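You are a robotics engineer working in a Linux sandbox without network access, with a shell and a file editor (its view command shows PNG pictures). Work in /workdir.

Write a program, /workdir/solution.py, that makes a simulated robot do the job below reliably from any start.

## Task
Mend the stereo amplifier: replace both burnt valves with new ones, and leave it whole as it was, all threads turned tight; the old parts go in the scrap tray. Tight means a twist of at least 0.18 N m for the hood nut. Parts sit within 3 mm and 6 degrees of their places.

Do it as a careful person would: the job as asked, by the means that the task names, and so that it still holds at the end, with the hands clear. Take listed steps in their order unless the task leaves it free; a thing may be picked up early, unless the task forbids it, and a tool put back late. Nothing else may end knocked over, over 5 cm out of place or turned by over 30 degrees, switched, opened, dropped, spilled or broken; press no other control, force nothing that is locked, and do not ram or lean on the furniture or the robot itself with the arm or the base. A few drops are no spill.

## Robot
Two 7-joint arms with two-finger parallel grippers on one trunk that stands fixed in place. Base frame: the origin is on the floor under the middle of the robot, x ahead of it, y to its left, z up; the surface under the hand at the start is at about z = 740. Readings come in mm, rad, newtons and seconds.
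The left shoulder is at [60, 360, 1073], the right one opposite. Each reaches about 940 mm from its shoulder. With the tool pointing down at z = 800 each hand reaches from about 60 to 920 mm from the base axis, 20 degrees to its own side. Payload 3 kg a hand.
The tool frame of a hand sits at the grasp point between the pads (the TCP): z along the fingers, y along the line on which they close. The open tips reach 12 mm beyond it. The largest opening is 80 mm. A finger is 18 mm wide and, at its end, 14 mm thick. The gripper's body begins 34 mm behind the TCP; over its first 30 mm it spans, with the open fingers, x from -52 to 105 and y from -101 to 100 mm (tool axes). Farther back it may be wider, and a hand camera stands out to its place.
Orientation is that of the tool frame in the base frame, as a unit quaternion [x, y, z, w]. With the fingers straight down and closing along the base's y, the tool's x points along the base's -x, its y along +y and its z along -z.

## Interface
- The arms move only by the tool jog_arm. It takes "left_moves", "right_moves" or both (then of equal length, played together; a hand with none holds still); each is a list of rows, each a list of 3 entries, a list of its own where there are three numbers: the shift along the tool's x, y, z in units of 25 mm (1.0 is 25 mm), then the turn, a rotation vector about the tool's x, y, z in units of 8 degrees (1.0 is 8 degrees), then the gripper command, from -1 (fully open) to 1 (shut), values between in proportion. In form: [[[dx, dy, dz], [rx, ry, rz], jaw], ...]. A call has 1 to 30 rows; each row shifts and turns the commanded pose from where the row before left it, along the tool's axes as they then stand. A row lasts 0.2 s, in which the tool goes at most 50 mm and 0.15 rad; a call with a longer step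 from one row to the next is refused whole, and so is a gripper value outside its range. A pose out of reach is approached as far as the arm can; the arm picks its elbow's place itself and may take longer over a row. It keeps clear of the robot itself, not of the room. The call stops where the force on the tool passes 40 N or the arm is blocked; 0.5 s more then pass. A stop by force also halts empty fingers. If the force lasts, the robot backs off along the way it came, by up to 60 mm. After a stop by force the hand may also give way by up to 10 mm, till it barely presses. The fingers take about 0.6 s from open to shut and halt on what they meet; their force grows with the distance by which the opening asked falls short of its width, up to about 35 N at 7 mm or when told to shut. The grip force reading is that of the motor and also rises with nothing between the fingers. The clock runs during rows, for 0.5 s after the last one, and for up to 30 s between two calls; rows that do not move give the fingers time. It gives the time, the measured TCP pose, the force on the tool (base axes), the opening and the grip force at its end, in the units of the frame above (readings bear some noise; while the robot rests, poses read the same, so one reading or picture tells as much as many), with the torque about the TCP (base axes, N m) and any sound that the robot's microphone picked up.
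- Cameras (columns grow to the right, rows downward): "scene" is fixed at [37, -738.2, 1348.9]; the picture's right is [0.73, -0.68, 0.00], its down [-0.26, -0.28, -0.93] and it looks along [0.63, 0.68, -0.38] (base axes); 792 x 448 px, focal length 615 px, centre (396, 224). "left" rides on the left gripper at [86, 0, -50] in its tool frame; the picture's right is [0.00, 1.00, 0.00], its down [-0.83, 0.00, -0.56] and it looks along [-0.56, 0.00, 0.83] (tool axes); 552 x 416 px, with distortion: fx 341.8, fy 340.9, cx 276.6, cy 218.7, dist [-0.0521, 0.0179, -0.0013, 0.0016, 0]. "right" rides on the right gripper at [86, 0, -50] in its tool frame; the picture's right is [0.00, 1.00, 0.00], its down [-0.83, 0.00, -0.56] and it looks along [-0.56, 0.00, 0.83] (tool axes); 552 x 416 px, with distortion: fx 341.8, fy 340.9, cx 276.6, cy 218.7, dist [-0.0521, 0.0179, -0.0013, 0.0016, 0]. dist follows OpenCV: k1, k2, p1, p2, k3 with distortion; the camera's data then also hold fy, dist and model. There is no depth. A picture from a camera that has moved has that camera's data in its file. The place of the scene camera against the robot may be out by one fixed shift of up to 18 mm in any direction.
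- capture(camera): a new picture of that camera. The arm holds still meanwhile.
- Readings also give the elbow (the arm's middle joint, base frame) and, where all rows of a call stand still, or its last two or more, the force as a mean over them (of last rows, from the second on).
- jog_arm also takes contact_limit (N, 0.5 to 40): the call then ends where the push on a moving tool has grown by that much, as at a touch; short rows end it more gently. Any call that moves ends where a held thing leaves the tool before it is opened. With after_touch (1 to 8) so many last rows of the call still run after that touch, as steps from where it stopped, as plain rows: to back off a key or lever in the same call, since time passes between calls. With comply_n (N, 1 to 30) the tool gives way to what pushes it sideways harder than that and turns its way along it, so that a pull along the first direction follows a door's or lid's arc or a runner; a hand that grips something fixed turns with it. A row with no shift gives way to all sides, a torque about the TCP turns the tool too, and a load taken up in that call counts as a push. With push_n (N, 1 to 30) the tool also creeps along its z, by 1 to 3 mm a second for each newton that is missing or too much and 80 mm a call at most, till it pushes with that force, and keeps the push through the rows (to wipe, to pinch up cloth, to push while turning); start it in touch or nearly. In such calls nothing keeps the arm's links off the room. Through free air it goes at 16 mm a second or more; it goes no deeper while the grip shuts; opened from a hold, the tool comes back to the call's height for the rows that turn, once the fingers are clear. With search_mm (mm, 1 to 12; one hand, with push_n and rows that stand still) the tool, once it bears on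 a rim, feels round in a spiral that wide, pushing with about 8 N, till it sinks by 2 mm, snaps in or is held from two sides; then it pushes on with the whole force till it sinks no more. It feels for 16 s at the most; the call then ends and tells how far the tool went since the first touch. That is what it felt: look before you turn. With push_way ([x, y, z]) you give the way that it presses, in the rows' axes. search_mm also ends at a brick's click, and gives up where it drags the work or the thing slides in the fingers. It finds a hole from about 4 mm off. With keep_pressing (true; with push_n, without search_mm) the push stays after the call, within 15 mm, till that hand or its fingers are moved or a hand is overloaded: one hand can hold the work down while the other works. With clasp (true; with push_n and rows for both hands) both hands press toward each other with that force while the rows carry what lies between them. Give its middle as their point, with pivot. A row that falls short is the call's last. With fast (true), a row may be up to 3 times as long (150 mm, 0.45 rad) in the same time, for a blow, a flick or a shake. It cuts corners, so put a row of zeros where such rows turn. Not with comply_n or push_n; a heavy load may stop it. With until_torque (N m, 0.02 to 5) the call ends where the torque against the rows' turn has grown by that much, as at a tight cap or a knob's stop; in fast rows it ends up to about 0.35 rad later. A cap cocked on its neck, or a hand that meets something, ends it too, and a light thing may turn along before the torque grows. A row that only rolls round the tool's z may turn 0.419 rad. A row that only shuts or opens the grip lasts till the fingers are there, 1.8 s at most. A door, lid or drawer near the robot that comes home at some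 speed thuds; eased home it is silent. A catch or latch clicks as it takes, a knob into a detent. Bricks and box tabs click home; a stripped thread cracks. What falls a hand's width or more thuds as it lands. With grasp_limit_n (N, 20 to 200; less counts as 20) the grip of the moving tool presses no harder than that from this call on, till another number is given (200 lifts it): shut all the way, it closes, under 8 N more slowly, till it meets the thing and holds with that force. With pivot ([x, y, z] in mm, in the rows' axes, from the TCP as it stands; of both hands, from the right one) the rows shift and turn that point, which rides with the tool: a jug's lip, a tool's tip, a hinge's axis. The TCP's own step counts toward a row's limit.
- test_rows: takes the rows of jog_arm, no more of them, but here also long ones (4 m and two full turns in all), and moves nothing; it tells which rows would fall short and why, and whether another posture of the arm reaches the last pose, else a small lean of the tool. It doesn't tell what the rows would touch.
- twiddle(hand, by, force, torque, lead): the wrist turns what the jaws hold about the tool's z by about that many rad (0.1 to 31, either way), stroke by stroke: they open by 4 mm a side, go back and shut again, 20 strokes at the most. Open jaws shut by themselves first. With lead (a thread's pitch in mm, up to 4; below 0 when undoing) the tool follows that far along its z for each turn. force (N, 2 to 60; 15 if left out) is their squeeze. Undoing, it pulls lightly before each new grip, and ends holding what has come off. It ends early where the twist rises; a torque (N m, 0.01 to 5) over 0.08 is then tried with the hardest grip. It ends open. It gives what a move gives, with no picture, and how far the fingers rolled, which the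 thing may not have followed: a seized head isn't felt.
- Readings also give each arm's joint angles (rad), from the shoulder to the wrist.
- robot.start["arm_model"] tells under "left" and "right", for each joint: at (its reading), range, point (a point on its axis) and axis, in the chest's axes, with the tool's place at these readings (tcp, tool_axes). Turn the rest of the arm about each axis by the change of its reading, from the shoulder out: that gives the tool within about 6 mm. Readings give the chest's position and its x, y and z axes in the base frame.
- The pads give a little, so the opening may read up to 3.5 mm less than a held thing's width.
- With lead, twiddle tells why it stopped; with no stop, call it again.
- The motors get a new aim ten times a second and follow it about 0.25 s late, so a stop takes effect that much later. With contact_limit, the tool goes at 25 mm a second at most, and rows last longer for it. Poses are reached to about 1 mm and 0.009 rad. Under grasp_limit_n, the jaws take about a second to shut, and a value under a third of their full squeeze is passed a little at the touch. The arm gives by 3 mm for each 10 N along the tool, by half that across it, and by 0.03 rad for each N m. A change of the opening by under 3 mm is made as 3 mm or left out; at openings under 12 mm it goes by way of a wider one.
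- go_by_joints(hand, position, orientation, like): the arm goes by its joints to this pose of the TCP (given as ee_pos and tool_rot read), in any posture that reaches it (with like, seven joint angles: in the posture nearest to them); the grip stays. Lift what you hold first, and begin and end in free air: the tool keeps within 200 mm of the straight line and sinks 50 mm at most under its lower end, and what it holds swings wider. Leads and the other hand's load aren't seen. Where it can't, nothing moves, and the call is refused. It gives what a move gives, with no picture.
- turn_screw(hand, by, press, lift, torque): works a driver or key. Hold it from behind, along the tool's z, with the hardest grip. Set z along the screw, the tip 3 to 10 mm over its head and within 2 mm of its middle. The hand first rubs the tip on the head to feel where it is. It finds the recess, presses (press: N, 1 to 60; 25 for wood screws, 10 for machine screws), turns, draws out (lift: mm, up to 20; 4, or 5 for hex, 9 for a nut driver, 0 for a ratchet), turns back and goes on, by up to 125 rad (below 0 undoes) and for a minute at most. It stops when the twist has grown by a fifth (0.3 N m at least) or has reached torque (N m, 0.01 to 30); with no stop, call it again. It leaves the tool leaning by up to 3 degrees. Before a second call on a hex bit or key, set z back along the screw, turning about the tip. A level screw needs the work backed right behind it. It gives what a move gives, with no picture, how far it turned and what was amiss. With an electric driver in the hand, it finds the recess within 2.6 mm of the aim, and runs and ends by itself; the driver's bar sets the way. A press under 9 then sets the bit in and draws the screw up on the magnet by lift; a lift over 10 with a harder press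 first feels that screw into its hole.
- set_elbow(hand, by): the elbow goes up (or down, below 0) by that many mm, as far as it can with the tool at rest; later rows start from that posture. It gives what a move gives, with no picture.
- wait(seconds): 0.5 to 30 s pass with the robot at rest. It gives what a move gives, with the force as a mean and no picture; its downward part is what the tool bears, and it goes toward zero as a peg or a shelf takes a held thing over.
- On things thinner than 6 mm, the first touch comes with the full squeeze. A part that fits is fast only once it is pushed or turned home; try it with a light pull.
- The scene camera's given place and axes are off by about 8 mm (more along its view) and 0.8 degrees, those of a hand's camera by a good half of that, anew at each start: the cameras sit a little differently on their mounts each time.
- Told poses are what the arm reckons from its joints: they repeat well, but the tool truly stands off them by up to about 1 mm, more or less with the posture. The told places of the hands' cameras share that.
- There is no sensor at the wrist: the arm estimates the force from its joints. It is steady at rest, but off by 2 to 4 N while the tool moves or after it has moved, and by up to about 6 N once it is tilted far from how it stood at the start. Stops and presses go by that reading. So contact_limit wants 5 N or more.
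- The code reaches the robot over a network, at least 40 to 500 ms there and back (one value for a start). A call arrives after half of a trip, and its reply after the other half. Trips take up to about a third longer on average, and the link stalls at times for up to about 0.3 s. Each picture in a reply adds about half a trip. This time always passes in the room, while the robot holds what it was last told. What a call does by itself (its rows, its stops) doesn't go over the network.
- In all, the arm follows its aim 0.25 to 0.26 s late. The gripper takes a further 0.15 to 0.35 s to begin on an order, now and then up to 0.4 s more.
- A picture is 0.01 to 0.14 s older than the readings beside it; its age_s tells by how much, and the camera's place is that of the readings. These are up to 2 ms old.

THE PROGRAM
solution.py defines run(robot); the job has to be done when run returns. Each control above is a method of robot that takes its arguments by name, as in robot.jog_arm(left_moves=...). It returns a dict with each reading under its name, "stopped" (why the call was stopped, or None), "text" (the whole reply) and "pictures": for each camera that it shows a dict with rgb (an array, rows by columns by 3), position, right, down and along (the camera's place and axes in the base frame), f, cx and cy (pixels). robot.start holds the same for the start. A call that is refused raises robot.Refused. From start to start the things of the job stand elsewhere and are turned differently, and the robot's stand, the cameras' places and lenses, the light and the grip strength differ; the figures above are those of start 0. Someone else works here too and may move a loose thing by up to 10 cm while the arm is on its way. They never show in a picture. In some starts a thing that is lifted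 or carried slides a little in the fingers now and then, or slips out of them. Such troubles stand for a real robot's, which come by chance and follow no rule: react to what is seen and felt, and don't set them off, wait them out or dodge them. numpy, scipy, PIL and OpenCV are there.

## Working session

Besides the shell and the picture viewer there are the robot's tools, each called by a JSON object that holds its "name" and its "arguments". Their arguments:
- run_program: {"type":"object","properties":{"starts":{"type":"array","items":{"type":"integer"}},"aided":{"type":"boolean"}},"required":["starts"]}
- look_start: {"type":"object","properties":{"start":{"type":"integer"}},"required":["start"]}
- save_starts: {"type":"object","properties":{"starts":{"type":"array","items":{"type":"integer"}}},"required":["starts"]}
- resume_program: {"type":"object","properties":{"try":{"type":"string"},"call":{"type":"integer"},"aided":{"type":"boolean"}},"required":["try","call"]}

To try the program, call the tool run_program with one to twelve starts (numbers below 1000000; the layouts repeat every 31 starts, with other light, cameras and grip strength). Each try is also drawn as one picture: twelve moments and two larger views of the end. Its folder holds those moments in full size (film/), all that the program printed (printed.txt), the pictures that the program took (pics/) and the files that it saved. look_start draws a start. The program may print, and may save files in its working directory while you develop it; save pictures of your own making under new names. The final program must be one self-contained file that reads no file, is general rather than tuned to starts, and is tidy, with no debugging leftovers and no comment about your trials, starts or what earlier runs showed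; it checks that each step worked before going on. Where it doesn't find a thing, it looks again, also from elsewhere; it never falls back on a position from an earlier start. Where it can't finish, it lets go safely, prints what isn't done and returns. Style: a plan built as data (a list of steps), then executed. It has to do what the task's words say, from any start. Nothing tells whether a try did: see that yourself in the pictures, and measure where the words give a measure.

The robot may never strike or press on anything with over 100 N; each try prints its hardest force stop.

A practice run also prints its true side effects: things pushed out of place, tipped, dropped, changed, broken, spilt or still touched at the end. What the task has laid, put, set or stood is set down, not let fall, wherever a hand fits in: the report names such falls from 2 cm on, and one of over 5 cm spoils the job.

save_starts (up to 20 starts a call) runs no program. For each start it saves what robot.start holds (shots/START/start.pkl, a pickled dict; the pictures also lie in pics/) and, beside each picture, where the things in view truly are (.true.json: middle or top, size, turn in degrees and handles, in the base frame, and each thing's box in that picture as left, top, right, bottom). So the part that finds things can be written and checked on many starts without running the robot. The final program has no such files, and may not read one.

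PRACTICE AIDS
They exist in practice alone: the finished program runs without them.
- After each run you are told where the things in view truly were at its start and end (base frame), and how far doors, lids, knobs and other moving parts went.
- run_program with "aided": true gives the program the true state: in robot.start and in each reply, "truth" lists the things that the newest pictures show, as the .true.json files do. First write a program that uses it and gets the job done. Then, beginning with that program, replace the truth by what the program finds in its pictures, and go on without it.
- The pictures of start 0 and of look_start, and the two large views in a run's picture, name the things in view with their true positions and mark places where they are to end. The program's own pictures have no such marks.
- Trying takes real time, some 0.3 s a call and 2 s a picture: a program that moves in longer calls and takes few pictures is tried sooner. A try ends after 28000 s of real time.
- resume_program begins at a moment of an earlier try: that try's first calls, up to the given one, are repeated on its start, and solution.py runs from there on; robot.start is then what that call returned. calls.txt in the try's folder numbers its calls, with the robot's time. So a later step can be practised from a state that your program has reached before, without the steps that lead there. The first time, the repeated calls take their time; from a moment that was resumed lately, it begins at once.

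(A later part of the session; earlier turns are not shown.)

```bash
cd /workdir; cat parts/40_hand.py parts/45_plan.py
```

```text
# ---------------------------------------------------------------- hands

PITCH = 1.0                                   # mm, of the hood nut's thread


class Trouble(Exception):
    """A step went otherwise than meant."""


class Hand:
    def __init__(self, robot, name):
        self.robot, self.name, start = robot, name, robot.start
        self.chain = Chain(start["arm_model"][name], Pose(start["chest position"], np.transpose(start["chest axes"])))
        self.berth = Pose((330, 480 * np.sign(self.chain.shoulder[1]), 1230), DOWN)
        self.bias = np.zeros(3)                  # makes this arm's readings agree with the other's
        self.load = self.hold = None             # the held thing, and the grasp that holds it
        self.snags = []                          # poses that the hand could not get to
        self.note(start)
        self.aim, self.opening, self.parked, self.calibrated = self.pose, 80, False, False
        self.mount = seat([View(start["pictures"][name], opening=self.width)])

    def note(self, reply):
        """Takes in the readings of a reply; gives the reason why its call was stopped."""
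        self.reply, stopped = reply, reply.get("stopped") or ""
        self.pose = Pose(self.bias + reply[self.name + "_ee_pos"],
                         Rotation.from_quat(reply[self.name + "_tool_rot"]).as_matrix())
        self.width, self.joints = reply[self.name + "_width"], np.array(reply[self.name + "_joint angles"])
        if self.load:
            self.load.pose = self.pose @ self.hold.tool.inverse()
            if "left the tool" in stopped or self.width < self.hold.width - 8:
                thing, self.load, self.aim = self.load, None, self.pose
                thing.known = False
                raise Trouble(f"the {thing.kind.name} slipped out of the fingers")
        return stopped

    def rows(self, poses):
        steps = [a.inverse() @ b for a, b in zip([self.aim] + poses, poses)]
        return {self.name + "_moves": [[list(s.p / 25), list(np.degrees(Rotation.from_matrix(s.R).as_rotvec()) / 8),
                                        float(1 - self.opening / 40)] for s in steps]}

    def follow(self, poses, **options):
        """Jogs through the poses; gives the reason if the arm was stopped or fell short."""
        self.parked = False
        for part in (poses[n:n + 30] for n in range(0, len(poses), 30)):
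            stopped = self.note(self.robot.jog_arm(**self.rows(part), **options))
            shift, twist = apart(part[-1], self.pose)
            self.aim = self.pose if stopped or shift > 1.5 or twist > 0.8 else part[-1]
            if stopped or "push_n" not in options and (shift > 8 or twist > 4):
                if "blocked" in stopped or not stopped:
                    self.snags.append(poses[-1])
                return stopped or "the arm fell short"
        return ""

    def reaches(self, poses):
        """Asks the robot whether its arm would follow these poses."""
        few = poses[::-1][::len(poses) // 30 + 1][::-1]
        return "every row is in reach" in self.robot.test_rows(**self.rows(few))["text"]

    def move(self, goal, step, **options):
        return self.follow(sweep(self.aim, goal, step), **options)

    def grip(self, opening):
        self.opening = opening
        self.follow([self.aim])

    def let_go(self, opening):
        self.load = None
        self.grip(opening)

    def press(self, force, search):
        """Presses straight down, feeling round for the hole."""
        self.follow([self.aim] * 5, push_n=force, search_mm=search, push_way=list(-self.aim.R[2]))
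        self.aim = self.pose

    def twiddle(self, nut, by, **options):
        """Turns the nut down its thread (up, below 0) and notes how far it went; gives the reason for a stop."""
        self.load = None
        stopped = self.note(self.robot.twiddle(hand=self.name, by=by, force=25, lead=PITCH * np.sign(by), **options))
        self.aim, self.opening = self.pose, 0 if self.width < 30 else min(self.width, 80)
        nut.pose = nut.pose.shifted(-self.reply.get("fingers rolled", 0) / (2 * np.pi) * PITCH * Z)
        return stopped

    def look(self):
        self.follow([self.aim] * 3)
        picture = self.robot.capture(camera=self.name)["pictures"][self.name]
        return View(picture, self.mount, self.width, self.bias)

    def postures(self, poses, things):
        """For each pose: the joint angles, and how far the middle of the links stays from the things (0: no reach)."""
        q, reached, links = self.chain.solve(poses)
        return q, reached * gap(links, things, 100.0).min(1)

    def ease(self, poses, things):
        """For each pose, the cost of the arm's posture there; infinite if out of reach or too near the things."""
        q, room = self.postures(poses, things)
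        wound = abs(q[:, 6] - self.chain.neutral) / self.chain.play
        cost = (4 * np.maximum(0.45 - q[:, 5], 0) * (0.5 + abs(q[:, 4])) + 3 * np.maximum(1.0 - q[:, 3], 0)
                + 0.3 * q[:, 4] ** 2 + 0.1 * wound ** 2 + 9 * np.maximum(wound - 0.75, 0) + (100 - room) / 15)
        for snag in self.snags:
            cost += [4 * (np.linalg.norm(a(Z * -150) - snag(Z * -150)) < 50) for a in poses]
        return np.where((room > 76) & (wound < 0.9), cost, np.inf)

    def route(self, stops, things):
        """Straight legs through the stops, each rolled the way round that the last joint allows; or None."""
        poses, wound = [], self.joints[6] - self.chain.neutral
        for a, b in (leg for leg in zip(stops, stops[1:]) if max(apart(*leg)) > 0.01 or len(stops) == 2):
            short = roll_between(a, b)
            for roll in (short, short - np.sign(short) * 2 * np.pi):
                leg = sweep(a, b, 30, roll)
                q, room = self.postures([a] + leg, things)
                q[:, 6] = np.unwrap(np.r_[wound, q[:, 6] - self.chain.neutral])[1:]
                if (room[1:].min() > 68 and abs(np.diff(q, axis=0)).max() < 0.6
                        and abs(q[:, 6]).max() < max(0.95 * self.chain.play, abs(q[0, 6]) + 0.1)):
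                    break
            else:
                return None
            poses, wound = poses + leg + [b], q[-1, 6]
        return poses


# ---------------------------------------------------------------- planning grips

Grasp = namedtuple("Grasp", "tool width cost")             # tool: its pose in the thing's frame
Stance = namedtuple("Stance", "cost goal grasp tool")      # the thing's pose, and the tool's that holds it there
Plan = namedtuple("Plan", "cost hand pick place")
USUAL, FIRM, MAKESHIFT = range(3)                          # ranks of grasps
MAT_HEIGHT = 748
STAND_OFF = 55                                             # mm from which a hand comes in along its fingers


def clearance(poses, things, opening, load=None, most=6.0):
    """For each pose, the least gap between the things and the gripper with its load (given in the tool's frame)."""
    points = gripper(round(opening)).skin
    if load:
        points = np.vstack([points, load.pose(load.kind.skin)])
    margin = 3.0 * (points[:, 2] < -34.5)                  # the body's points lie farther apart than the fingers'
    gaps = (gap(placed(points[::17], poses), things, most + 3) - margin[::17]).min(1)
    free = np.flatnonzero(gaps > -3)
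    for part in (free[n:n + 100] for n in range(0, len(free), 100)):
        gaps[part] = (gap(placed(points, [poses[i] for i in part]), things, most + 3) - margin).min(1)
    return gaps


def detours(start, goal, centre):
    """Lists of stops from start to goal: straight, then ever higher, drawn in toward the centre, and upright."""
    yield [start, goal]
    for upright, inward, height in product((False, True), (0, 0.5, 1), (120, 170, 220, 280, 340)):
        up, over = (a.shifted(max(MAT_HEIGHT + height - a.p[2], 0) * (Z + inward * unit((centre - a.p) * (1, 1, 0))))
                    for a in (start, goal))
        yield [start, up, *[swung(a, a.p, -Z) for a in (up, over) if upright], over, goal]


@cache
def grasps(kind, worst):
    """The ways to hold a kind of thing. A lean above zero puts the camera on the side of its foot."""
    if kind is HOOD:
        ways = [(side, lean, (0, y, -7), 0, 44, abs(y) / 15 + abs(lean) / 20, y == lean == 0, abs(y) < 30)
                for side in (90, -90) for lean in (-40, -20, 0, 20, 40) for y in (-48, -24, 0, 24, 48)]
    elif kind is NUT:
        ways = [(0, lean, (0, 0, 0), back, 26, (lean != 0) + abs(back - 7.5) / 3, lean == 0 and back == 7.5, False)
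                for lean in (-135, -90, -45, -20, 0, 20, 45, 90, 135) for back in (4, 7.5, 11)]
    else:
        ways = [(0, lean, (0, 0, z), back, width, cost + back ** 2 / 45 + 1.5 * (abs(lean) < 20),
                 (lean, z, back) == (45, 14, 7), -20 < lean < 70 and z > 0 and back < 8)
                for lean in (-120, -105, -90, -75, -60, -15, 0, 15, 30, 45, 55, 65, 75, 90, 105, 120, 135)
                for z, width, cost in ((-20, 32, 0.3), (6, 28, 0), (14, 28, 0.15), (22, 28, 0.5), (30, 28, 1.2))
                for back in (0, 4, 7, 10, 13, 16, 18)]
    found = [Grasp(Pose(p, turn(Z, side) @ turn(Y, -lean) @ DOWN) @ Pose((0, 0, -back)), width, cost)
             for side, lean, p, back, width, cost, usual, firm in ways if (usual, usual or firm, True)[worst]]
    return [g for g in found if clearance([g.tool], [Thing(kind, Pose())], g.width + 3)[0] > 0.8]


def sift(hand, poses, things):
    """The cost of the arm's posture at each pose; infinite where the gripper plainly runs into something."""
    costs = np.where(gap(placed(gripper(30).skin[::11], poses), things, 1.0).min(1) > 0, 0, np.inf)
    free = np.flatnonzero(costs == 0)
    if len(free):
        costs[free] = hand.ease([poses[i] for i in free], things)
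    return costs


def crowding(hand, poses, widths, things):
    """The cost of coming in to each pose along the fingers and of leaving it straight up; infinite if blocked."""
    sight = gap(placed(line(CAMERA.p, 0.2 * CAMERA.p, 6), poses), things, 13.0).min(1)
    costs = 0.2 * (13 - sight)                             # for what stands between the camera and the fingers
    for back, up in ((0, 0), (20, 0), (STAND_OFF, 0), (0, STAND_OFF)):
        for width in set(widths[np.isfinite(costs)]):
            free = np.flatnonzero(np.isfinite(costs) & (widths == width))
            moved = [poses[i].shifted(up * Z - back * poses[i].axis) for i in free]
            gaps = clearance(moved, things, width + 5)
            costs[free] += np.where(gaps > 0.3, 0.2 * np.maximum(4 - gaps, 0) ** 2 * (back + up == 0), np.inf)
            if back + up == STAND_OFF:
                costs[free] += 0.2 * hand.ease(moved, things)
    return costs


def stances(hand, kind, goals, ways, things, limit=25):
    """Yields, cheapest first, how the hand can hold a thing at the goals (pose, cost), once per goal and grasp."""
    if not goals or not ways:
        return
    p, R = np.array([a.p for a, _ in goals]), np.array([a.R for a, _ in goals])
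    if kind.turned:
        R = facing(p, R, p + vec(1, 0, 1000))
    R = R[:, None] @ np.array([turn(Z, a) for a in np.arange(0, 360, 7.5 if kind.turned else 360)])
    _, side, ahead = np.einsum("isk,jkl->lisj", R[:, :, 2], np.array([g.tool.R for g in ways]))
    goal, spin, way = np.nonzero((ahead < -0.2) & (abs(side) < 0.5))
    costs = (vec(*(cost for _, cost in goals))[goal] + vec(*(g.cost for g in ways))[way]
             + (4 * abs(side) + 1.5 * (1 + ahead) ** 2)[goal, spin, way])
    widths, stage = vec(*(g.width for g in ways))[way], np.zeros(len(costs), int)
    while len(costs) and costs.min() < limit:
        first = costs.argmin()
        batch = np.flatnonzero((stage == stage[first]) & (costs < limit))
        batch = batch[np.argsort(costs[batch], kind="stable")][:(1000, 60, 1)[stage[first]]]
        poses = [Pose(p[goal[k]], R[goal[k], spin[k]]) @ ways[way[k]].tool for k in batch]
        if stage[first] == 2:
            yield Stance(costs[first], goals[goal[first]][0], ways[way[first]], poses[0])
            costs[(goal == goal[first]) & (way == way[first])] = np.inf
        else:
            costs[batch] += crowding(hand, poses, widths[batch], things) if stage[first] else sift(hand, poses, things)
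            stage[batch] += 1


def plan_move(hand, thing, goals, ways, things, limit=25):
    """The cheapest way for the hand to take the thing and bring it to one of the goals; or None."""
    picks = {s.grasp.tool: s for s in islice(stances(hand, thing.kind, [(thing.pose, 0)], ways, things, limit), 40)}
    ways = [s.grasp._replace(cost=s.cost) for s in picks.values()]
    for place in stances(hand, thing.kind, goals, ways, things, limit):
        return Plan(place.cost, hand, picks[place.grasp.tool], place)
    return None


def plan_halts(hand, kind, halts, goals, things):
    """Those halts (pose, cost) from which the usual grip brings a thing on to a goal, with the whole cost of that."""
    ways = [s.grasp._replace(cost=s.cost) for s in islice(stances(hand, kind, goals, grasps(kind, USUAL), things), 2)]
    return [(s.goal, s.cost) for s in islice(stances(hand, kind, halts, ways, things), 40)]


def at_rest(thing, floor):
    """The pose of a valve that lies flat on the floor, or of a nut that stands or lies there, if it is near that."""
    level = unit(thing.pose.axis * (1, 1, 0) + 1e-9)
    ways = [(Z, 8), (level, 13)] if thing.kind is NUT else [(unit(level - 0.035 * Z), 15.5)]
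    poses = [swung(thing.pose, vec(*thing.pose.p[:2], floor + height), axis) for axis, height in ways]
    return next((a for a in poses if thing.off(a)[0] < 4 and thing.off(a)[1] < 20), None)


def borne(thing, things):
    """Whether the things bear it as it stands, without its being sunk in them."""
    points = thing.pose(thing.kind.skin)
    gaps = gap(points, things, 5.0)
    feet = (points - thing.pose.p)[gaps < 3.5]
    return len(feet) > 0 and (feet @ circle(1, 0, 8).T).max(0).min() > -8 and np.mean(gaps < -4) < 0.1


def free_places(thing, bench, things, lying):
    """Poses (with costs) in which the thing may rest on the mat, the roomy and the near ones cheapest."""
    kind, height = thing.kind, -thing.kind.low[0 if lying else 2]
    spots = bench.pose(area(-128, 128, -376, 376, height, 16))
    if lying:
        attitudes = [turn(Z, a) @ turn(Y, 92) for a in range(0, 360, 20)]
    else:
        attitudes = [turn(Z, bench.pose.yaw + a) for a in range(0, 360, 360 if kind.turned else 45)]
    poses = [Pose(p, R) for p in spots for R in attitudes]
    points = placed(kind.skin[::len(kind.skin) // 25], poses)
    room = gap(points, [t for t in things if t is not bench], 60.0).min(1)
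    room = np.minimum(room, 10 + (BENCH.high - abs(bench.pose.inverse()(points)))[..., :2].min((1, 2)))
    costs = (60 - room) ** 2 / 800 + vec(*(np.linalg.norm((a.p - thing.pose.p)[:2]) for a in poses)) / 400
    for valve in (t for t in things if t.kind is NEW and not lying):       # leave room for handling the valves
        costs += vec(*(max(1 - np.linalg.norm(a.p - valve.pose.p) / 300, 0) for a in poses))
    return [(poses[i], costs[i]) for i in np.flatnonzero(room > 17)]


def toppled(pose, tilt):
    """A lying valve raised about its spigot's tip, till its axis is that many degrees from upright."""
    tip = pose((0, 0, NEW.low[2])) - 12 * Z * min((92 - tilt) / 20, 1)
    axis = unit(pose.axis * (1, 1, 0)) * np.sin(np.radians(tilt)) + Z * np.cos(np.radians(tilt))
    return swung(pose, tip - axis * NEW.low[2], axis)


def tray_places(tray, things):
    """Poses (with costs) in which to let go of a valve in the tray: flat if the hand fits in, and to one side."""
    poses = [tray.pose @ Pose((x, y, 20), turn(Z, a) @ turn(Y, 92))
             for x in range(-36, 37, 12) for y in range(-48, 49, 12) for a in range(0, 360, 90)]
    walls = gap(placed(BURNT.skin, [a.shifted(12 * Z) for a in poses]), [tray], 8.0).min(1)
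    others = gap(placed(BURNT.skin, poses), [t for t in things if t.kind is BURNT], 20.0).min(1)
    aside = vec(*(np.linalg.norm(np.cross(a.p - tray.pose.p, a.axis)[2]) for a in poses))
    costs = np.where(others > 2, (20 - others) / 20, 4 - others / 4) + (8 - walls) / 8 + (48 - aside) / 40
    return [(toppled(poses[i], tilt), costs[i] + (92 - tilt) / 15)
            for i in np.flatnonzero(walls > 5) for tilt in (92, 78, 64, 50)]
```

```bash
cd /workdir; cat parts/50_job.py
```

```text
# ---------------------------------------------------------------- the workshop: what is where, and how to get there

SEATS = {"hood nut": Pose((0, 0, 133)), "hood": Pose((0, 0, 125)),                   # in the amplifier's frame
         "left socket": Pose((0, 42, 86)), "right socket": Pose((0, -42, 86))}
RESTING = vec(5, 5, 1.2, 2, 2, 7)            # how far a resting thing may be from where it was seen: mm, degrees
SEATED = vec(0.6, 0.6, 1, 0, 0, 0.5)
STEADY = vec(2, 2, 0.7, 0, 0, 0.7)
IN_HAND = vec(4, 0.3, 4, 0.7, 8, 0.7)        # in the tool's frame
ANY_WAY = np.array([turn(Z, a) @ turn(Y, tilt) for tilt, step in ((0, 360), (30, 45), (60, 20), (91, 12), (112, 20))
                    for a in range(0, 360, step)])
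UPRIGHT = np.array([turn(Z, a) for a in range(-90, 90, 6)])
# How a kind is sought: its attitudes, how high its first colour patch rests, the shake (mm, degrees) for hone,
# the share of its edges that must show where it is expected, and the merit from which a search is beyond doubt.
Habit = namedtuple("Habit", "attitudes height jitter edges plain")
HABITS = {NEW: Habit(ANY_WAY, 14, vec(3, 3, 3, 7, 7, 7), 0.55, 0.82),
          BURNT: Habit(ANY_WAY, 14, vec(3, 3, 3, 7, 7, 7), 0.5, 0.85),
          NUT: Habit(ANY_WAY[np.r_[0, 27:57:2]], 10, vec(3, 3, 2, 6, 6, 6), 0.5, 0.78),
          HOOD: Habit(UPRIGHT, 21, vec(4, 4, 1, 1, 1, 3), 0.55, 0.85),
          TRAY: Habit(UPRIGHT, 25, vec(5, 5, 0, 0, 0, 3), 0.5, 0.8),
          HOLDER: Habit(UPRIGHT, 20, vec(4, 4, 0, 0, 0, 3), 0.5, 0.8),
          AMP: Habit(UPRIGHT, 48, vec(8, 8, 0, 0, 0, 3), 0.55, 0.7)}


class Workshop:
    def __init__(self, robot):
        self.robot, self.hands = robot, [Hand(robot, name) for name in ("left", "right")]
        self.amp, self.bench, self.tray, self.holder = (Thing(kind) for kind in (AMP, BENCH, TRAY, HOLDER))
        self.nut, self.hood = Thing(NUT), Thing(HOOD)
        self.burnt = {socket: Thing(BURNT) for socket in ("left socket", "right socket")}
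        self.new = [Thing(NEW), Thing(NEW)]
        self.fitted = {"hood nut": self.nut, "hood": self.hood, **self.burnt}       # what sits in which seat
        self.things = [self.amp, self.bench, self.tray, self.holder, *self.fitted.values(), *self.new]

    def seat(self, name):
        return self.amp.pose @ SEATS[name]

    def unseat(self, thing):
        self.fitted = {name: part for name, part in self.fitted.items() if part is not thing}

    def parts(self, thing):
        return list(self.fitted.values()) if thing is self.amp else []

    def other(self, hand):
        return self.hands[hand is self.hands[0]]

    def around(self, *without):
        """The things whose places are known, but for those in a hand."""
        without += tuple(hand.load for hand in self.hands)
        return [t for t in self.things if t.known and t not in without]

    def obstacles(self, hand, *without):
        room = [Thing(kind, self.bench.pose) for kind in (SIDE_WALL, BACK) if self.bench.known]
        missed = [t for t in (self.amp, self.tray) if t.pose and not t.known]       # likely still near its old place
        return self.around(*without) + missed + room + [Thing(IDLE_ARM, self.other(hand).berth)]

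    # ------------------------------------------------------------ moving through the free air

    def way(self, hand, goal, things):
        """A clear way for the hand to the goal; or None."""
        start = hand.aim
        load = hand.load and Thing(hand.load.kind, hand.hold.tool.inverse())
        ends = clearance([start, goal], things, hand.width, load, 20.0)
        for stops in detours(start, goal, 0.3 * hand.chain.shoulder):
            poses = hand.route(stops, things)
            if poses:
                from_ends = np.linalg.norm(np.array([a.p for a in poses])[:, None] - [start.p, goal.p], axis=2)
                need = np.minimum((ends + 0.15 * from_ends).min(1) - 2, 18)
                if (clearance(poses, things, hand.width, load, 20.0) > need).all() and hand.reaches(poses):
                    return poses
        return None

    def travel(self, hand, goal):
        """Takes the hand to the goal, with the other one out of the way."""
        if goal is not hand.berth:
            self.park(self.other(hand))
        things = self.obstacles(hand)
        poses = self.way(hand, goal, things)
        if not poses:
            self.change_posture(hand, goal, things)
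            poses = self.way(hand, goal, things)
        stopped = hand.follow(poses) if poses else "there is no clear way"
        if stopped:
            raise Trouble(f"the {hand.name} hand did not get to its goal: {stopped}")

    def change_posture(self, hand, goal, things):
        """High above the bench, goes by the joints into the posture that suits the goal."""
        def aloft(pose):
            inward = unit((hand.berth.p - pose.p) * (1, 1, 0) + 1e-6)
            return Pose(pose.p + 60 * inward + (MAT_HEIGHT + 300 - pose.p[2]) * Z, pose.R)
        poses = self.way(hand, aloft(hand.aim), things) or self.way(hand, hand.aim.shifted(80 * Z), things)
        q, reached, _ = hand.chain.solve([aloft(goal)])
        if poses and reached[0] and not hand.follow(poses):
            hand.note(self.robot.go_by_joints(hand=hand.name, position=list(aloft(goal).p), like=list(q[0]),
                                              orientation=list(Rotation.from_matrix(goal.R).as_quat())))
            hand.aim = hand.pose

    def park(self, hand):
        if not hand.parked:
            self.travel(hand, hand.berth)
            hand.parked = True

    def back_off(self, hand, way):
        stopped = hand.move(hand.aim.shifted(STAND_OFF * way), 10)
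        if stopped:
            raise Trouble(f"the {hand.name} hand did not come free: {stopped}")

    # ------------------------------------------------------------ looking

    def views_of(self, hand, point, distance, count):
        """Up to that many pictures of a point, from sides as unlike as the arm allows."""
        pitches, things = (-15, 0, 15, 30), self.obstacles(hand)
        attitudes = [turn(Z, yaw) @ DOWN @ turn(Y, pitch) for pitch in pitches for yaw in range(0, 360, 20)]
        poses = [Pose(point - R @ CAMERA(distance * unit(vec(0, -0.12, 1))), R) for R in attitudes]
        costs = hand.ease(poses, things) + np.repeat((0.7, 0.1, 0, 0.4), 18)
        costs += np.where(clearance(poses, things, hand.width, most=25.0) > 22, 0, np.inf)
        views = []
        while len(views) < count and costs.min() < 12:
            best = np.argmin(costs + vec(*(apart(hand.aim, a)[1] for a in poses)) / 150)
            costs[best] = np.inf
            try:
                self.travel(hand, poses[best])
            except Trouble:
                costs += 3
                continue
            views.append(hand.look())
            costs += 4 * np.maximum(1 - vec(*(apart(poses[best], a)[1] for a in poses)) / 100, 0)
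        return views

    def nearest_hands(self, point):
        """The hands by their fitness to look at a point: the near one, and rather the one that is already out."""
        return sorted(self.hands, key=lambda hand: np.linalg.norm(hand.chain.shoulder - point)
                      + 60 * hand.parked - 1000 * bool(hand.load))

    def views_over(self, point):
        for hand in self.nearest_hands(point):
            self.calibrate(hand)
            views = self.views_of(hand, point, 320, 2)
            if views:
                return views
        return []

    def settle(self, thing, pose, views, spread, frame=None):
        """Fits the thing to the pictures from that pose on; gives the share of its edges that show, and its pose."""
        parts = self.parts(thing)
        others = [t for t in self.things if t.known and t is not thing and t not in parts]

        def fitted(start, frame, spread, reach):
            group = [Thing(t.kind, start @ thing.pose.inverse() @ t.pose) for t in parts] + [Thing(thing.kind, start)]
            (share, count), = fit(views, [(group, frame or Pose(start.p), spread)], others, reach)
            return share * count / (count + 3), group[-1]

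        share, trial = fitted(pose, frame, np.minimum(spread, 3), 5)
        if thing.kind.turned and not frame:
            flat = at_rest(trial, self.bench.pose.p[2] + 4 * self.over_tray(trial.pose.p))
            resting = flat and fitted(flat, None, vec(2, 2, 0.7, 0, 0, 3), 4)
            if resting and resting[0] > share - 0.12:
                share, trial = resting
        return share, swung(pose, trial.pose.p, trial.pose.axis) if thing.kind.turned else trial.pose

    def colouring(self, thing, pose, views):
        return rate(thing.kind, pose.p[None], pose.R[None], views, 1.5)[1][0]

    def over_tray(self, point):
        return self.tray.known and (abs(self.tray.pose.inverse()(point)) < TRAY.high)[:2].all()

    def track(self, thing, views, spread, frame=None):
        """Follows a thing that should be within about the spread of where it was; tells whether it is."""
        score, pose = self.settle(thing, thing.pose, views, spread * (0.4 if frame else 1), frame)
        best, axes = score + 0.05, frame.R if frame else np.eye(3)
        if spread.max() > 3:
            for guess in hone(thing.kind, views, thing.pose.p[None], thing.pose.R[None], spread, axes, 2):
                other = self.settle(thing, guess, views, spread, frame)
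                merit = other[0] - vec(*thing.off(other[1])) @ (0.012, 0.003)
                if merit > best:
                    best, (score, pose) = merit, other
        seen = score > HABITS[thing.kind].edges
        if seen:
            self.shift(thing, pose)
        return seen

    def shift(self, thing, pose):
        """Notes a new pose for a thing; the amplifier takes its parts along."""
        for part in self.parts(thing):
            part.pose = pose @ thing.pose.inverse() @ part.pose
        thing.pose = pose

    def sight(self, thing, views, middle, radius):
        """The likeliest pose of the thing within the radius, after its merit: how well the pictures bear it out."""
        habit, others = HABITS[thing.kind], self.around(thing, *self.parts(thing))
        alike = [t for t in others if t.kind is thing.kind]
        grounds = [self.bench] + [t for t in (self.amp, self.tray, self.holder) if t in others and thing.kind.turned]
        spots = tops(area(-radius, radius, -radius, radius, MAT_HEIGHT, 6) + middle * (1, 1, 0), grounds)
        spots, best = spots + habit.height * Z, (0, None)
        for guess in search(thing.kind, views, spots[gap(spots, alike, 12.0) > 10], habit.attitudes, habit.jitter, 4):
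            if thing.pose and not thing.kind.turned and apart(guess, thing.pose)[1] > 90:
                guess = guess @ Pose(R=turn(Z, 180))
            merit, pose = self.settle(thing, guess, views, habit.jitter + vec(0, 0, 1, 0, 0, 0))
            merit += 0.25 * self.colouring(thing, pose, views) - 0.2 * (not borne(Thing(thing.kind, pose), others))
            if merit > best[0] and all(t.off(pose)[0] > 20 for t in alike):
                best = merit, pose
        return best

    def spot(self, thing, views, middle, radius):
        """Seeks the thing in the pictures, anywhere within the radius; tells whether it plainly shows."""
        merit, pose = self.sight(thing, views, middle, radius)
        thing.known = merit > HABITS[thing.kind].plain
        if thing.known:
            self.shift(thing, pose)
        return thing.known

    def find(self, thing):
        """Looks for a thing where it was last seen, then all over the bench; gives the pictures that show it."""
        if thing in self.fitted.values():
            thing.known = True
            views = self.find(self.amp)
            if self.track(thing, views, SEATED):
                return views
            self.unseat(thing)
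        habit, last = HABITS[thing.kind], (thing.pose or self.bench.pose).p
        points = [self.bench.pose((x, y, 20)) for x in (-70, 140) for y in (-350, -175, 0, 175, 350)]
        best, found, point, checks = habit.plain - 0.15, None, vec(*last[:2], MAT_HEIGHT + 20), 3
        while best < habit.plain and points:
            views = self.views_over(point)
            merit, pose = self.sight(thing, views, point, 170) if views else (0, None)
            if merit > best:
                best, found = merit, (pose, views)
            if merit == best and checks and np.linalg.norm((pose.p - point)[:2]) > 50:
                point, checks = pose.p, checks - 1             # a doubtful sight, off to one side: look straight at it
            else:
                point = points.pop(np.linalg.norm(points - last, axis=1).argmin())
        if not found:
            raise Trouble(f"the {thing.kind.name} is nowhere to be seen")
        self.shift(thing, found[0])
        thing.known = True
        return found[1]

    def calibrate(self, hand):
        """Learns, from pictures of the amplifier, how the hand's camera sits and how far its arm's readings are out."""
        if hand.calibrated:
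            return
        hand.grip(50)
        views, before = self.views_of(hand, self.amp.pose((0, 0, 90)), 240, 3), self.amp.pose
        if not views:
            return
        mount = seat(views)
        for view in views:
            view.mount = view.mount @ mount
        self.shift(self.amp, hone(AMP, views, before.p[None], before.R[None], HABITS[AMP].jitter)[0])
        group = [self.amp, *self.fitted.values()]
        for reach in (8, 4):
            (edges, _), (fingers, _) = fit(views, [(group, self.amp.pose, vec(10, 10, 5, 0, 0, 4))],
                                           self.around(*group), reach, vec(2, 2, 2, 0.6, 0.6, 0.6), 0.5)
        if min(edges, fingers) < 0.65:
            self.shift(self.amp, before)
            raise Trouble(f"the {hand.name} camera does not show the amplifier where it should be")
        if self.other(hand).calibrated:
            hand.bias = before.p - self.amp.pose.p
            hand.aim, hand.pose = hand.aim.shifted(hand.bias), hand.pose.shifted(hand.bias)
            self.shift(self.amp, self.amp.pose.shifted(hand.bias))
        hand.mount, hand.calibrated = views[0].mount, True
```

```bash
cd /workdir; cat parts/60_steps.py
```

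```text
# ---------------------------------------------------------------- handling things

class Job(Workshop):
    first_views = ()                         # the pictures from which the bench is placed

    def plan(self, thing, goals, rank, limit=25, hands=None):
        """The cheapest way for either hand to bring the thing to a goal; or None."""
        plans = [plan_move(hand, thing, goals, grasps(thing.kind, rank), self.obstacles(hand, thing), limit)
                 for hand in hands or self.hands]
        return min(filter(None, plans), key=lambda plan: plan.cost + 0.7 * plan.hand.parked, default=None)

    def free_places(self, thing):
        return free_places(thing, self.bench, self.around(thing), thing.kind in (NEW, BURNT))

    def plan_halt(self, thing, goals):
        """A move to a place on the mat from which the thing can be taken on to a goal; failing that, to any."""
        places, plans = self.free_places(thing), []
        for hand in self.hands:
            if plan_move(hand, thing, [(thing.pose, 0)], grasps(thing.kind, MAKESHIFT), self.obstacles(hand, thing)):
                near = [(a, cost) for a, cost in places if np.linalg.norm((a.p - hand.chain.shoulder)[:2]) < 790]
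                halts = sum((plan_halts(h, thing.kind, near, goals, self.obstacles(h, thing)) for h in self.hands), [])
                plans.append(self.plan(thing, halts, MAKESHIFT, hands=[hand]))
        return min(filter(None, plans), key=lambda plan: plan.cost, default=None) or self.plan(thing, places, MAKESHIFT)

    def approach(self, hand, thing, pick):
        """Looks at the thing from close by and sets the fingers round it; False if it has moved too far for that."""
        self.calibrate(hand)
        grasp, things = pick.goal.inverse() @ pick.tool, self.obstacles(hand, thing)
        width, was = pick.grasp.width, thing.pose
        self.travel(hand, pick.tool @ Pose(-STAND_OFF * Z))
        hand.grip(width + 22)
        view, fitted = hand.look(), thing in self.fitted.values()
        if fitted:
            self.track(self.amp, [view], STEADY)
        if not self.track(thing, [view], SEATED if fitted else RESTING):
            thing.known = False
            return False
        tool = thing.pose @ grasp
        room = {play: clearance([tool, tool @ Pose(-15 * Z)], things, width + play).min() for play in (22, 14, 9, 5)}
        if thing.off(was)[0] > 8 or thing.off(was)[1] > 8 or room[5] < -0.7:
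            return False
        hand.opening = width + next((play for play in room if room[play] > min(3, room[5] - 0.5)), 5)
        hand.follow([tool @ Pose(-STAND_OFF * Z)] * 3)
        hand.move(tool, 6, contact_limit=8)
        if apart(hand.pose, tool)[0] > 4:
            hand.snags.append(tool)
            self.back_off(hand, -hand.aim.axis)
            raise Trouble(f"the hand met something on its way to the {thing.kind.name}")
        return True

    def lift(self, hand, thing, width):
        """Shuts the fingers on the thing and lifts it."""
        hand.grip(0)
        if not width - 4.5 < hand.width < width + 5:
            hand.grip(width + 10)
            self.back_off(hand, -hand.aim.axis)
            raise Trouble(f"the fingers did not close on the {thing.kind.name}")
        held = hand.pose.inverse() @ thing.pose
        held = swung(held, held.p * (1, 0, 1), unit(held.axis * (1, 0, 1)))
        hand.load, hand.hold = thing, Grasp(held.inverse(), hand.width, 0)
        self.unseat(thing)
        self.back_off(hand, Z)

    def fetch(self, thing, goals, rank=FIRM):
        """Gets the thing into a hand, in a grip that suits one of the goals; gives the hand and that stance."""
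        for _ in range(8):
            if not thing.known:
                self.find(thing)
            direct = self.plan(thing, goals(), rank, 6 if thing.kind is NEW else 25)
            plan = direct or self.plan_halt(thing, goals())
            if not plan:
                break
            if self.approach(plan.hand, thing, plan.pick):
                self.lift(plan.hand, thing, plan.pick.grasp.width)
                if direct:
                    return plan.hand, plan.place
                self.lay_down(plan.hand, plan.place)
        raise Trouble(f"no grip on the {thing.kind.name} was found")

    def hover(self, hand, place, height, base=None):
        """Holds the load over its goal and looks at both; gives the tool's pose that puts it there."""
        thing, goal = hand.load, place.goal
        self.travel(hand, place.tool.shifted(height * Z))
        view = hand.look()
        if self.track(thing, [view], IN_HAND * (0.25 if thing is self.nut else 1, 1, 1, 1, 1, 1), hand.pose):
            hand.hold = hand.hold._replace(tool=thing.pose.inverse() @ hand.pose)
        elif base is self.amp:
            raise Trouble(f"the {thing.kind.name} is not clearly seen in the hand")
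        if base:
            was = base.pose
            if not self.track(base, [view], STEADY):
                base.known = False
                raise Trouble(f"the {base.kind.name} is not where it was")
            goal = base.pose @ was.inverse() @ goal
        tool = (swung(thing.pose, goal.p, goal.axis) if thing.kind.turned else goal) @ hand.hold.tool
        if apart(tool, place.tool)[1] > 20 or clearance([tool], self.obstacles(hand), hand.width)[0] < -2:
            raise Trouble(f"the {thing.kind.name} has slid too far in the fingers")
        hand.move(tool.shifted(height * Z), 10)
        return tool

    def release(self, hand):
        """Opens the fingers as far as there is room, and draws them back."""
        width, things = hand.width, self.obstacles(hand)
        hand.let_go(width + next((play for play in (16, 10) if clearance([hand.aim], things, width + play)[0] > 2), 6))
        self.back_off(hand, -hand.aim.axis)

    def lay_down(self, hand, place, base=None):
        """Lowers the load till it touches, and lets go."""
        thing = hand.load
        tool = self.hover(hand, place, 90 if base else 30, base)
        hand.move(tool.shifted(30 * Z), 10)
        hand.move(tool.shifted(-5 * Z), 3, contact_limit=5)
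        if hand.pose.p[2] > tool.p[2] + 12:
            self.back_off(hand, Z)
            self.review(place.goal.p)
            raise Trouble(f"something is in the way of the {thing.kind.name}")
        hand.move(hand.pose.shifted(0.5 * Z), 3)
        self.release(hand)
        thing.known = False
        if not base:
            view = hand.look()
            thing.known = self.track(thing, [view], RESTING) or self.spot(thing, [view], thing.pose.p, 70)

    def review(self, point):
        """Looks over a part of the mat and notes where the loose things there are now."""
        views = self.views_over(point)
        for thing in (self.tray, self.holder, self.hood, self.nut, *self.new, *self.burnt.values()):
            loose = thing not in self.fitted.values() and all(hand.load is not thing for hand in self.hands)
            if loose and views and (not thing.known or np.linalg.norm(thing.pose.p - point) < 130):
                if not (thing.known and self.track(thing, views, STEADY)):
                    self.spot(thing, views, point, 190)

    def recover(self):
        """After a mishap: finds the large things anew, sets down whatever is still held, and opens the fingers."""
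        for hand in self.hands:
            hand.aim = hand.pose
            if not hand.load and hand.width < 20:
                hand.grip(40)
        for thing in (self.amp, self.tray):
            if thing.pose and not thing.known:
                self.find(thing)
        for hand in (hand for hand in self.hands if hand.load):
            thing = hand.load
            hand.move(hand.aim.shifted(30 * Z), 8)
            if thing.kind is BURNT:
                places = tray_places(self.tray, self.around())
            else:
                places = self.free_places(thing)
            if thing.kind is NEW:
                places = [(toppled(a, tilt), cost + (92 - tilt) / 15) for a, cost in places for tilt in (92, 70, 50)]
            for place in islice(stances(hand, thing.kind, places, [hand.hold], self.obstacles(hand)), 1):
                self.lay_down(hand, place, self.tray if thing.kind is BURNT else None)

    # ------------------------------------------------------------ the steps of the job

    def find_amplifier(self):
        if self.first_views:
            self.withdraw()
            views = [View(self.robot.capture(camera="scene")["pictures"]["scene"])]
            views += self.views_of(self.hands[1], vec(620, -50, MAT_HEIGHT + 48), 420, 1)
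        else:
            pictures = self.robot.start["pictures"]
            views = [View(pictures["scene"])] + [View(pictures[h.name], h.mount, h.width) for h in self.hands]
        self.first_views = views
        poses = search(AMP, views, area(200, 1000, -800, 800, MAT_HEIGHT + 48, 12), UPRIGHT, HABITS[AMP].jitter)
        if not poses:
            raise Trouble("the amplifier is nowhere to be seen")
        self.amp.pose, self.amp.known = poses[0], True
        for name, part in self.fitted.items():
            part.pose, part.known = self.seat(name), True
        self.find_bench(views)
        self.calibrate(self.nearest_hands(self.amp.pose((0, 100, 0)))[0])

    def find_bench(self, views):
        middles = self.amp.pose(area(-100, 130, -260, 260, 0, 10))
        self.bench.pose = hone(BENCH, views, middles, np.tile(self.amp.pose.R, (len(middles), 1, 1)),
                               vec(6, 6, 0, 0, 0, 0.5))[0]
        self.bench.known = True

    def survey(self, side):
        """Looks over one end of the mat for the loose things."""
        point = self.bench.pose((0, 260 * side, 10))
        views = self.views_over(point)
        self.find_bench(self.first_views + views)
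        self.first_views += views
        for thing in (self.tray, self.holder, *self.new):
            if not thing.known:
                self.spot(thing, views, point, 190)

    def check_loose_things(self):
        for thing in (self.tray, *self.new):
            if not thing.known:
                self.find(thing)

    def at_nut(self):
        """Sets the fingers round the nut on its post; gives the hand, or None if the nut was not there."""
        plan = self.plan(self.nut, [(self.nut.pose, 0)], USUAL)
        if not plan:
            raise Trouble("the nut is out of reach")
        if self.approach(plan.hand, self.nut, plan.pick):
            return plan.hand
        self.find(self.nut)
        return None

    def unscrew_nut(self):
        for _ in range(8):
            if self.nut not in self.fitted.values():
                return
            hand = self.at_nut()
            if hand and "come off" in hand.twiddle(self.nut, -31):
                self.nut.pose = Pose(hand.pose((0, 0, 7.5)))
                self.lift(hand, self.nut, 26)
                self.recover()
            elif hand:
                self.back_off(hand, Z)
        raise Trouble("the nut does not come off")

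    def take_off_hood(self):
        if self.hood in self.fitted.values():
            self.lay_down(*self.fetch(self.hood, lambda: self.free_places(self.hood)))

    def in_tray(self, thing):
        middle = self.tray.pose.inverse()(thing.pose.p)
        return thing.known and (abs(middle[:2]) < TRAY.high[:2] - 12).all() and middle[2] < 45

    def scrap(self, socket):
        valve = self.burnt[socket]
        for _ in range(3):
            if valve not in self.fitted.values():
                self.review(self.tray.pose((0, 0, 20)))
            for thing in (self.tray, valve):
                if not thing.known:
                    self.find(thing)
            if self.in_tray(valve):
                return
            self.lay_down(*self.fetch(valve, lambda: tray_places(self.tray, self.around(valve))), self.tray)
        raise Trouble("the burnt valve is not in the tray")

    def check_seat(self, hand, thing, name):
        """Looks whether the thing that was just let go sits in its seat."""
        seat_ = self.seat(name)
        thing.known = self.track(thing, [hand.look()], np.full(6, 2.0))
        if not thing.known or abs(thing.pose.p[2] - seat_.p[2]) > 3 or max(thing.off(seat_) / vec(5, 6)) > 1:
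            raise Trouble(f"the {thing.kind.name} does not sit in its place")
        self.fitted[name], thing.pose = thing, seat_

    def plug_in(self, socket):
        spare = [valve for valve in self.new if valve not in self.fitted.values()]
        def goals():
            return [(self.seat(socket), 0)]
        def effort(valve):
            plan = valve.known and (self.plan(valve, goals(), FIRM, 6) or self.plan_halt(valve, goals()))
            return plan.cost if plan else np.inf
        valve = min(spare, key=effort) if len(spare) > 1 else spare[0]
        hand, place = self.fetch(valve, goals)
        for _ in range(3):
            tool = self.hover(hand, place, 28, self.amp)
            hand.move(tool.shifted(15 * Z), 4, contact_limit=6)
            hand.press(22, 4)
            if "snap" in hand.reply.get("heard", "") or valve.off(self.seat(socket))[0] < 3:
                self.release(hand)
                return self.check_seat(hand, valve, socket)
            hand.move(tool.shifted(28 * Z), 6)
            place = place._replace(goal=self.seat(socket), tool=tool)
        raise Trouble("the valve does not go into its socket")

    def lower_on_post(self, thing, name, rest):
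        """Brings the thing down over the post till it stands that far above its seat; gives the hand, still shut."""
        hand, place = self.fetch(thing, lambda: [(self.seat(name).shifted(rest * Z), 0)], USUAL)
        for _ in range(3):
            tool = self.hover(hand, place, 24, self.amp)
            hand.move(tool.shifted(-3 * Z), 3, contact_limit=5)
            if hand.pose.p[2] > tool.p[2] + 3:
                hand.press(8, 3)
            if hand.pose.p[2] < tool.p[2] + 3:
                return hand
            hand.move(tool.shifted(24 * Z), 6)
            place = place._replace(goal=self.seat(name).shifted(rest * Z), tool=tool)
        raise Trouble(f"the {thing.kind.name} does not go over the post")

    def put_on_hood(self):
        hand = self.lower_on_post(self.hood, "hood", 0)
        self.release(hand)
        self.check_seat(hand, self.hood, "hood")

    def screw_on_nut(self):
        for _ in range(6):
            if self.nut in self.fitted.values():
                hand, by = self.at_nut(), 31
            else:
                hand, by = self.lower_on_post(self.nut, "hood nut", 6), 12
                self.fitted["hood nut"] = self.nut
            if hand:
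                stopped = hand.twiddle(self.nut, by, torque=0.3)
                self.back_off(hand, Z)
                if "torque asked" in stopped:
                    return self.check_seat(hand, self.nut, "hood nut")
        raise Trouble("the nut does not get tight")

    def withdraw(self):
        for hand in sorted(self.hands, key=lambda hand: hand.parked):
            self.park(hand)


PLAN = [("find the amplifier", Job.find_amplifier),
        ("look over the left end of the mat", Job.survey, 1),
        ("look over the right end of the mat", Job.survey, -1),
        ("find the scrap tray and the new valves", Job.check_loose_things),
        ("unscrew the hood nut and set it aside", Job.unscrew_nut),
        ("take off the hood and set it aside", Job.take_off_hood),
        ("put the right burnt valve in the scrap tray", Job.scrap, "right socket"),
        ("put the left burnt valve in the scrap tray", Job.scrap, "left socket"),
        ("plug a new valve into the right socket", Job.plug_in, "right socket"),
        ("plug a new valve into the left socket", Job.plug_in, "left socket"),
        ("put the hood back on", Job.put_on_hood),
        ("screw the hood nut on tight", Job.screw_on_nut),
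        ("take the hands clear", Job.withdraw)]
ATTEMPTS = 5


def attempt(job, what, action, *args):
    """Does a step, tidying up and trying anew after each mishap; tells whether it got done."""
    for n in range(ATTEMPTS):
        try:
            if n:
                job.recover()
            action(job, *args)
            return True
        except (Trouble, job.robot.Refused) as trouble:
            print(f"While trying to {what}: {trouble}.")
    return False


def run(robot):
    job = Job(robot)
    for n, step in enumerate(PLAN):
        if not attempt(job, *step):
            attempt(job, "let go and take the hands clear", lambda job: (job.recover(), job.withdraw()))
            print("Not done: " + "; ".join(what for what, *_ in PLAN[n:]) + ".")
            return
    print("The amplifier is mended.")
```

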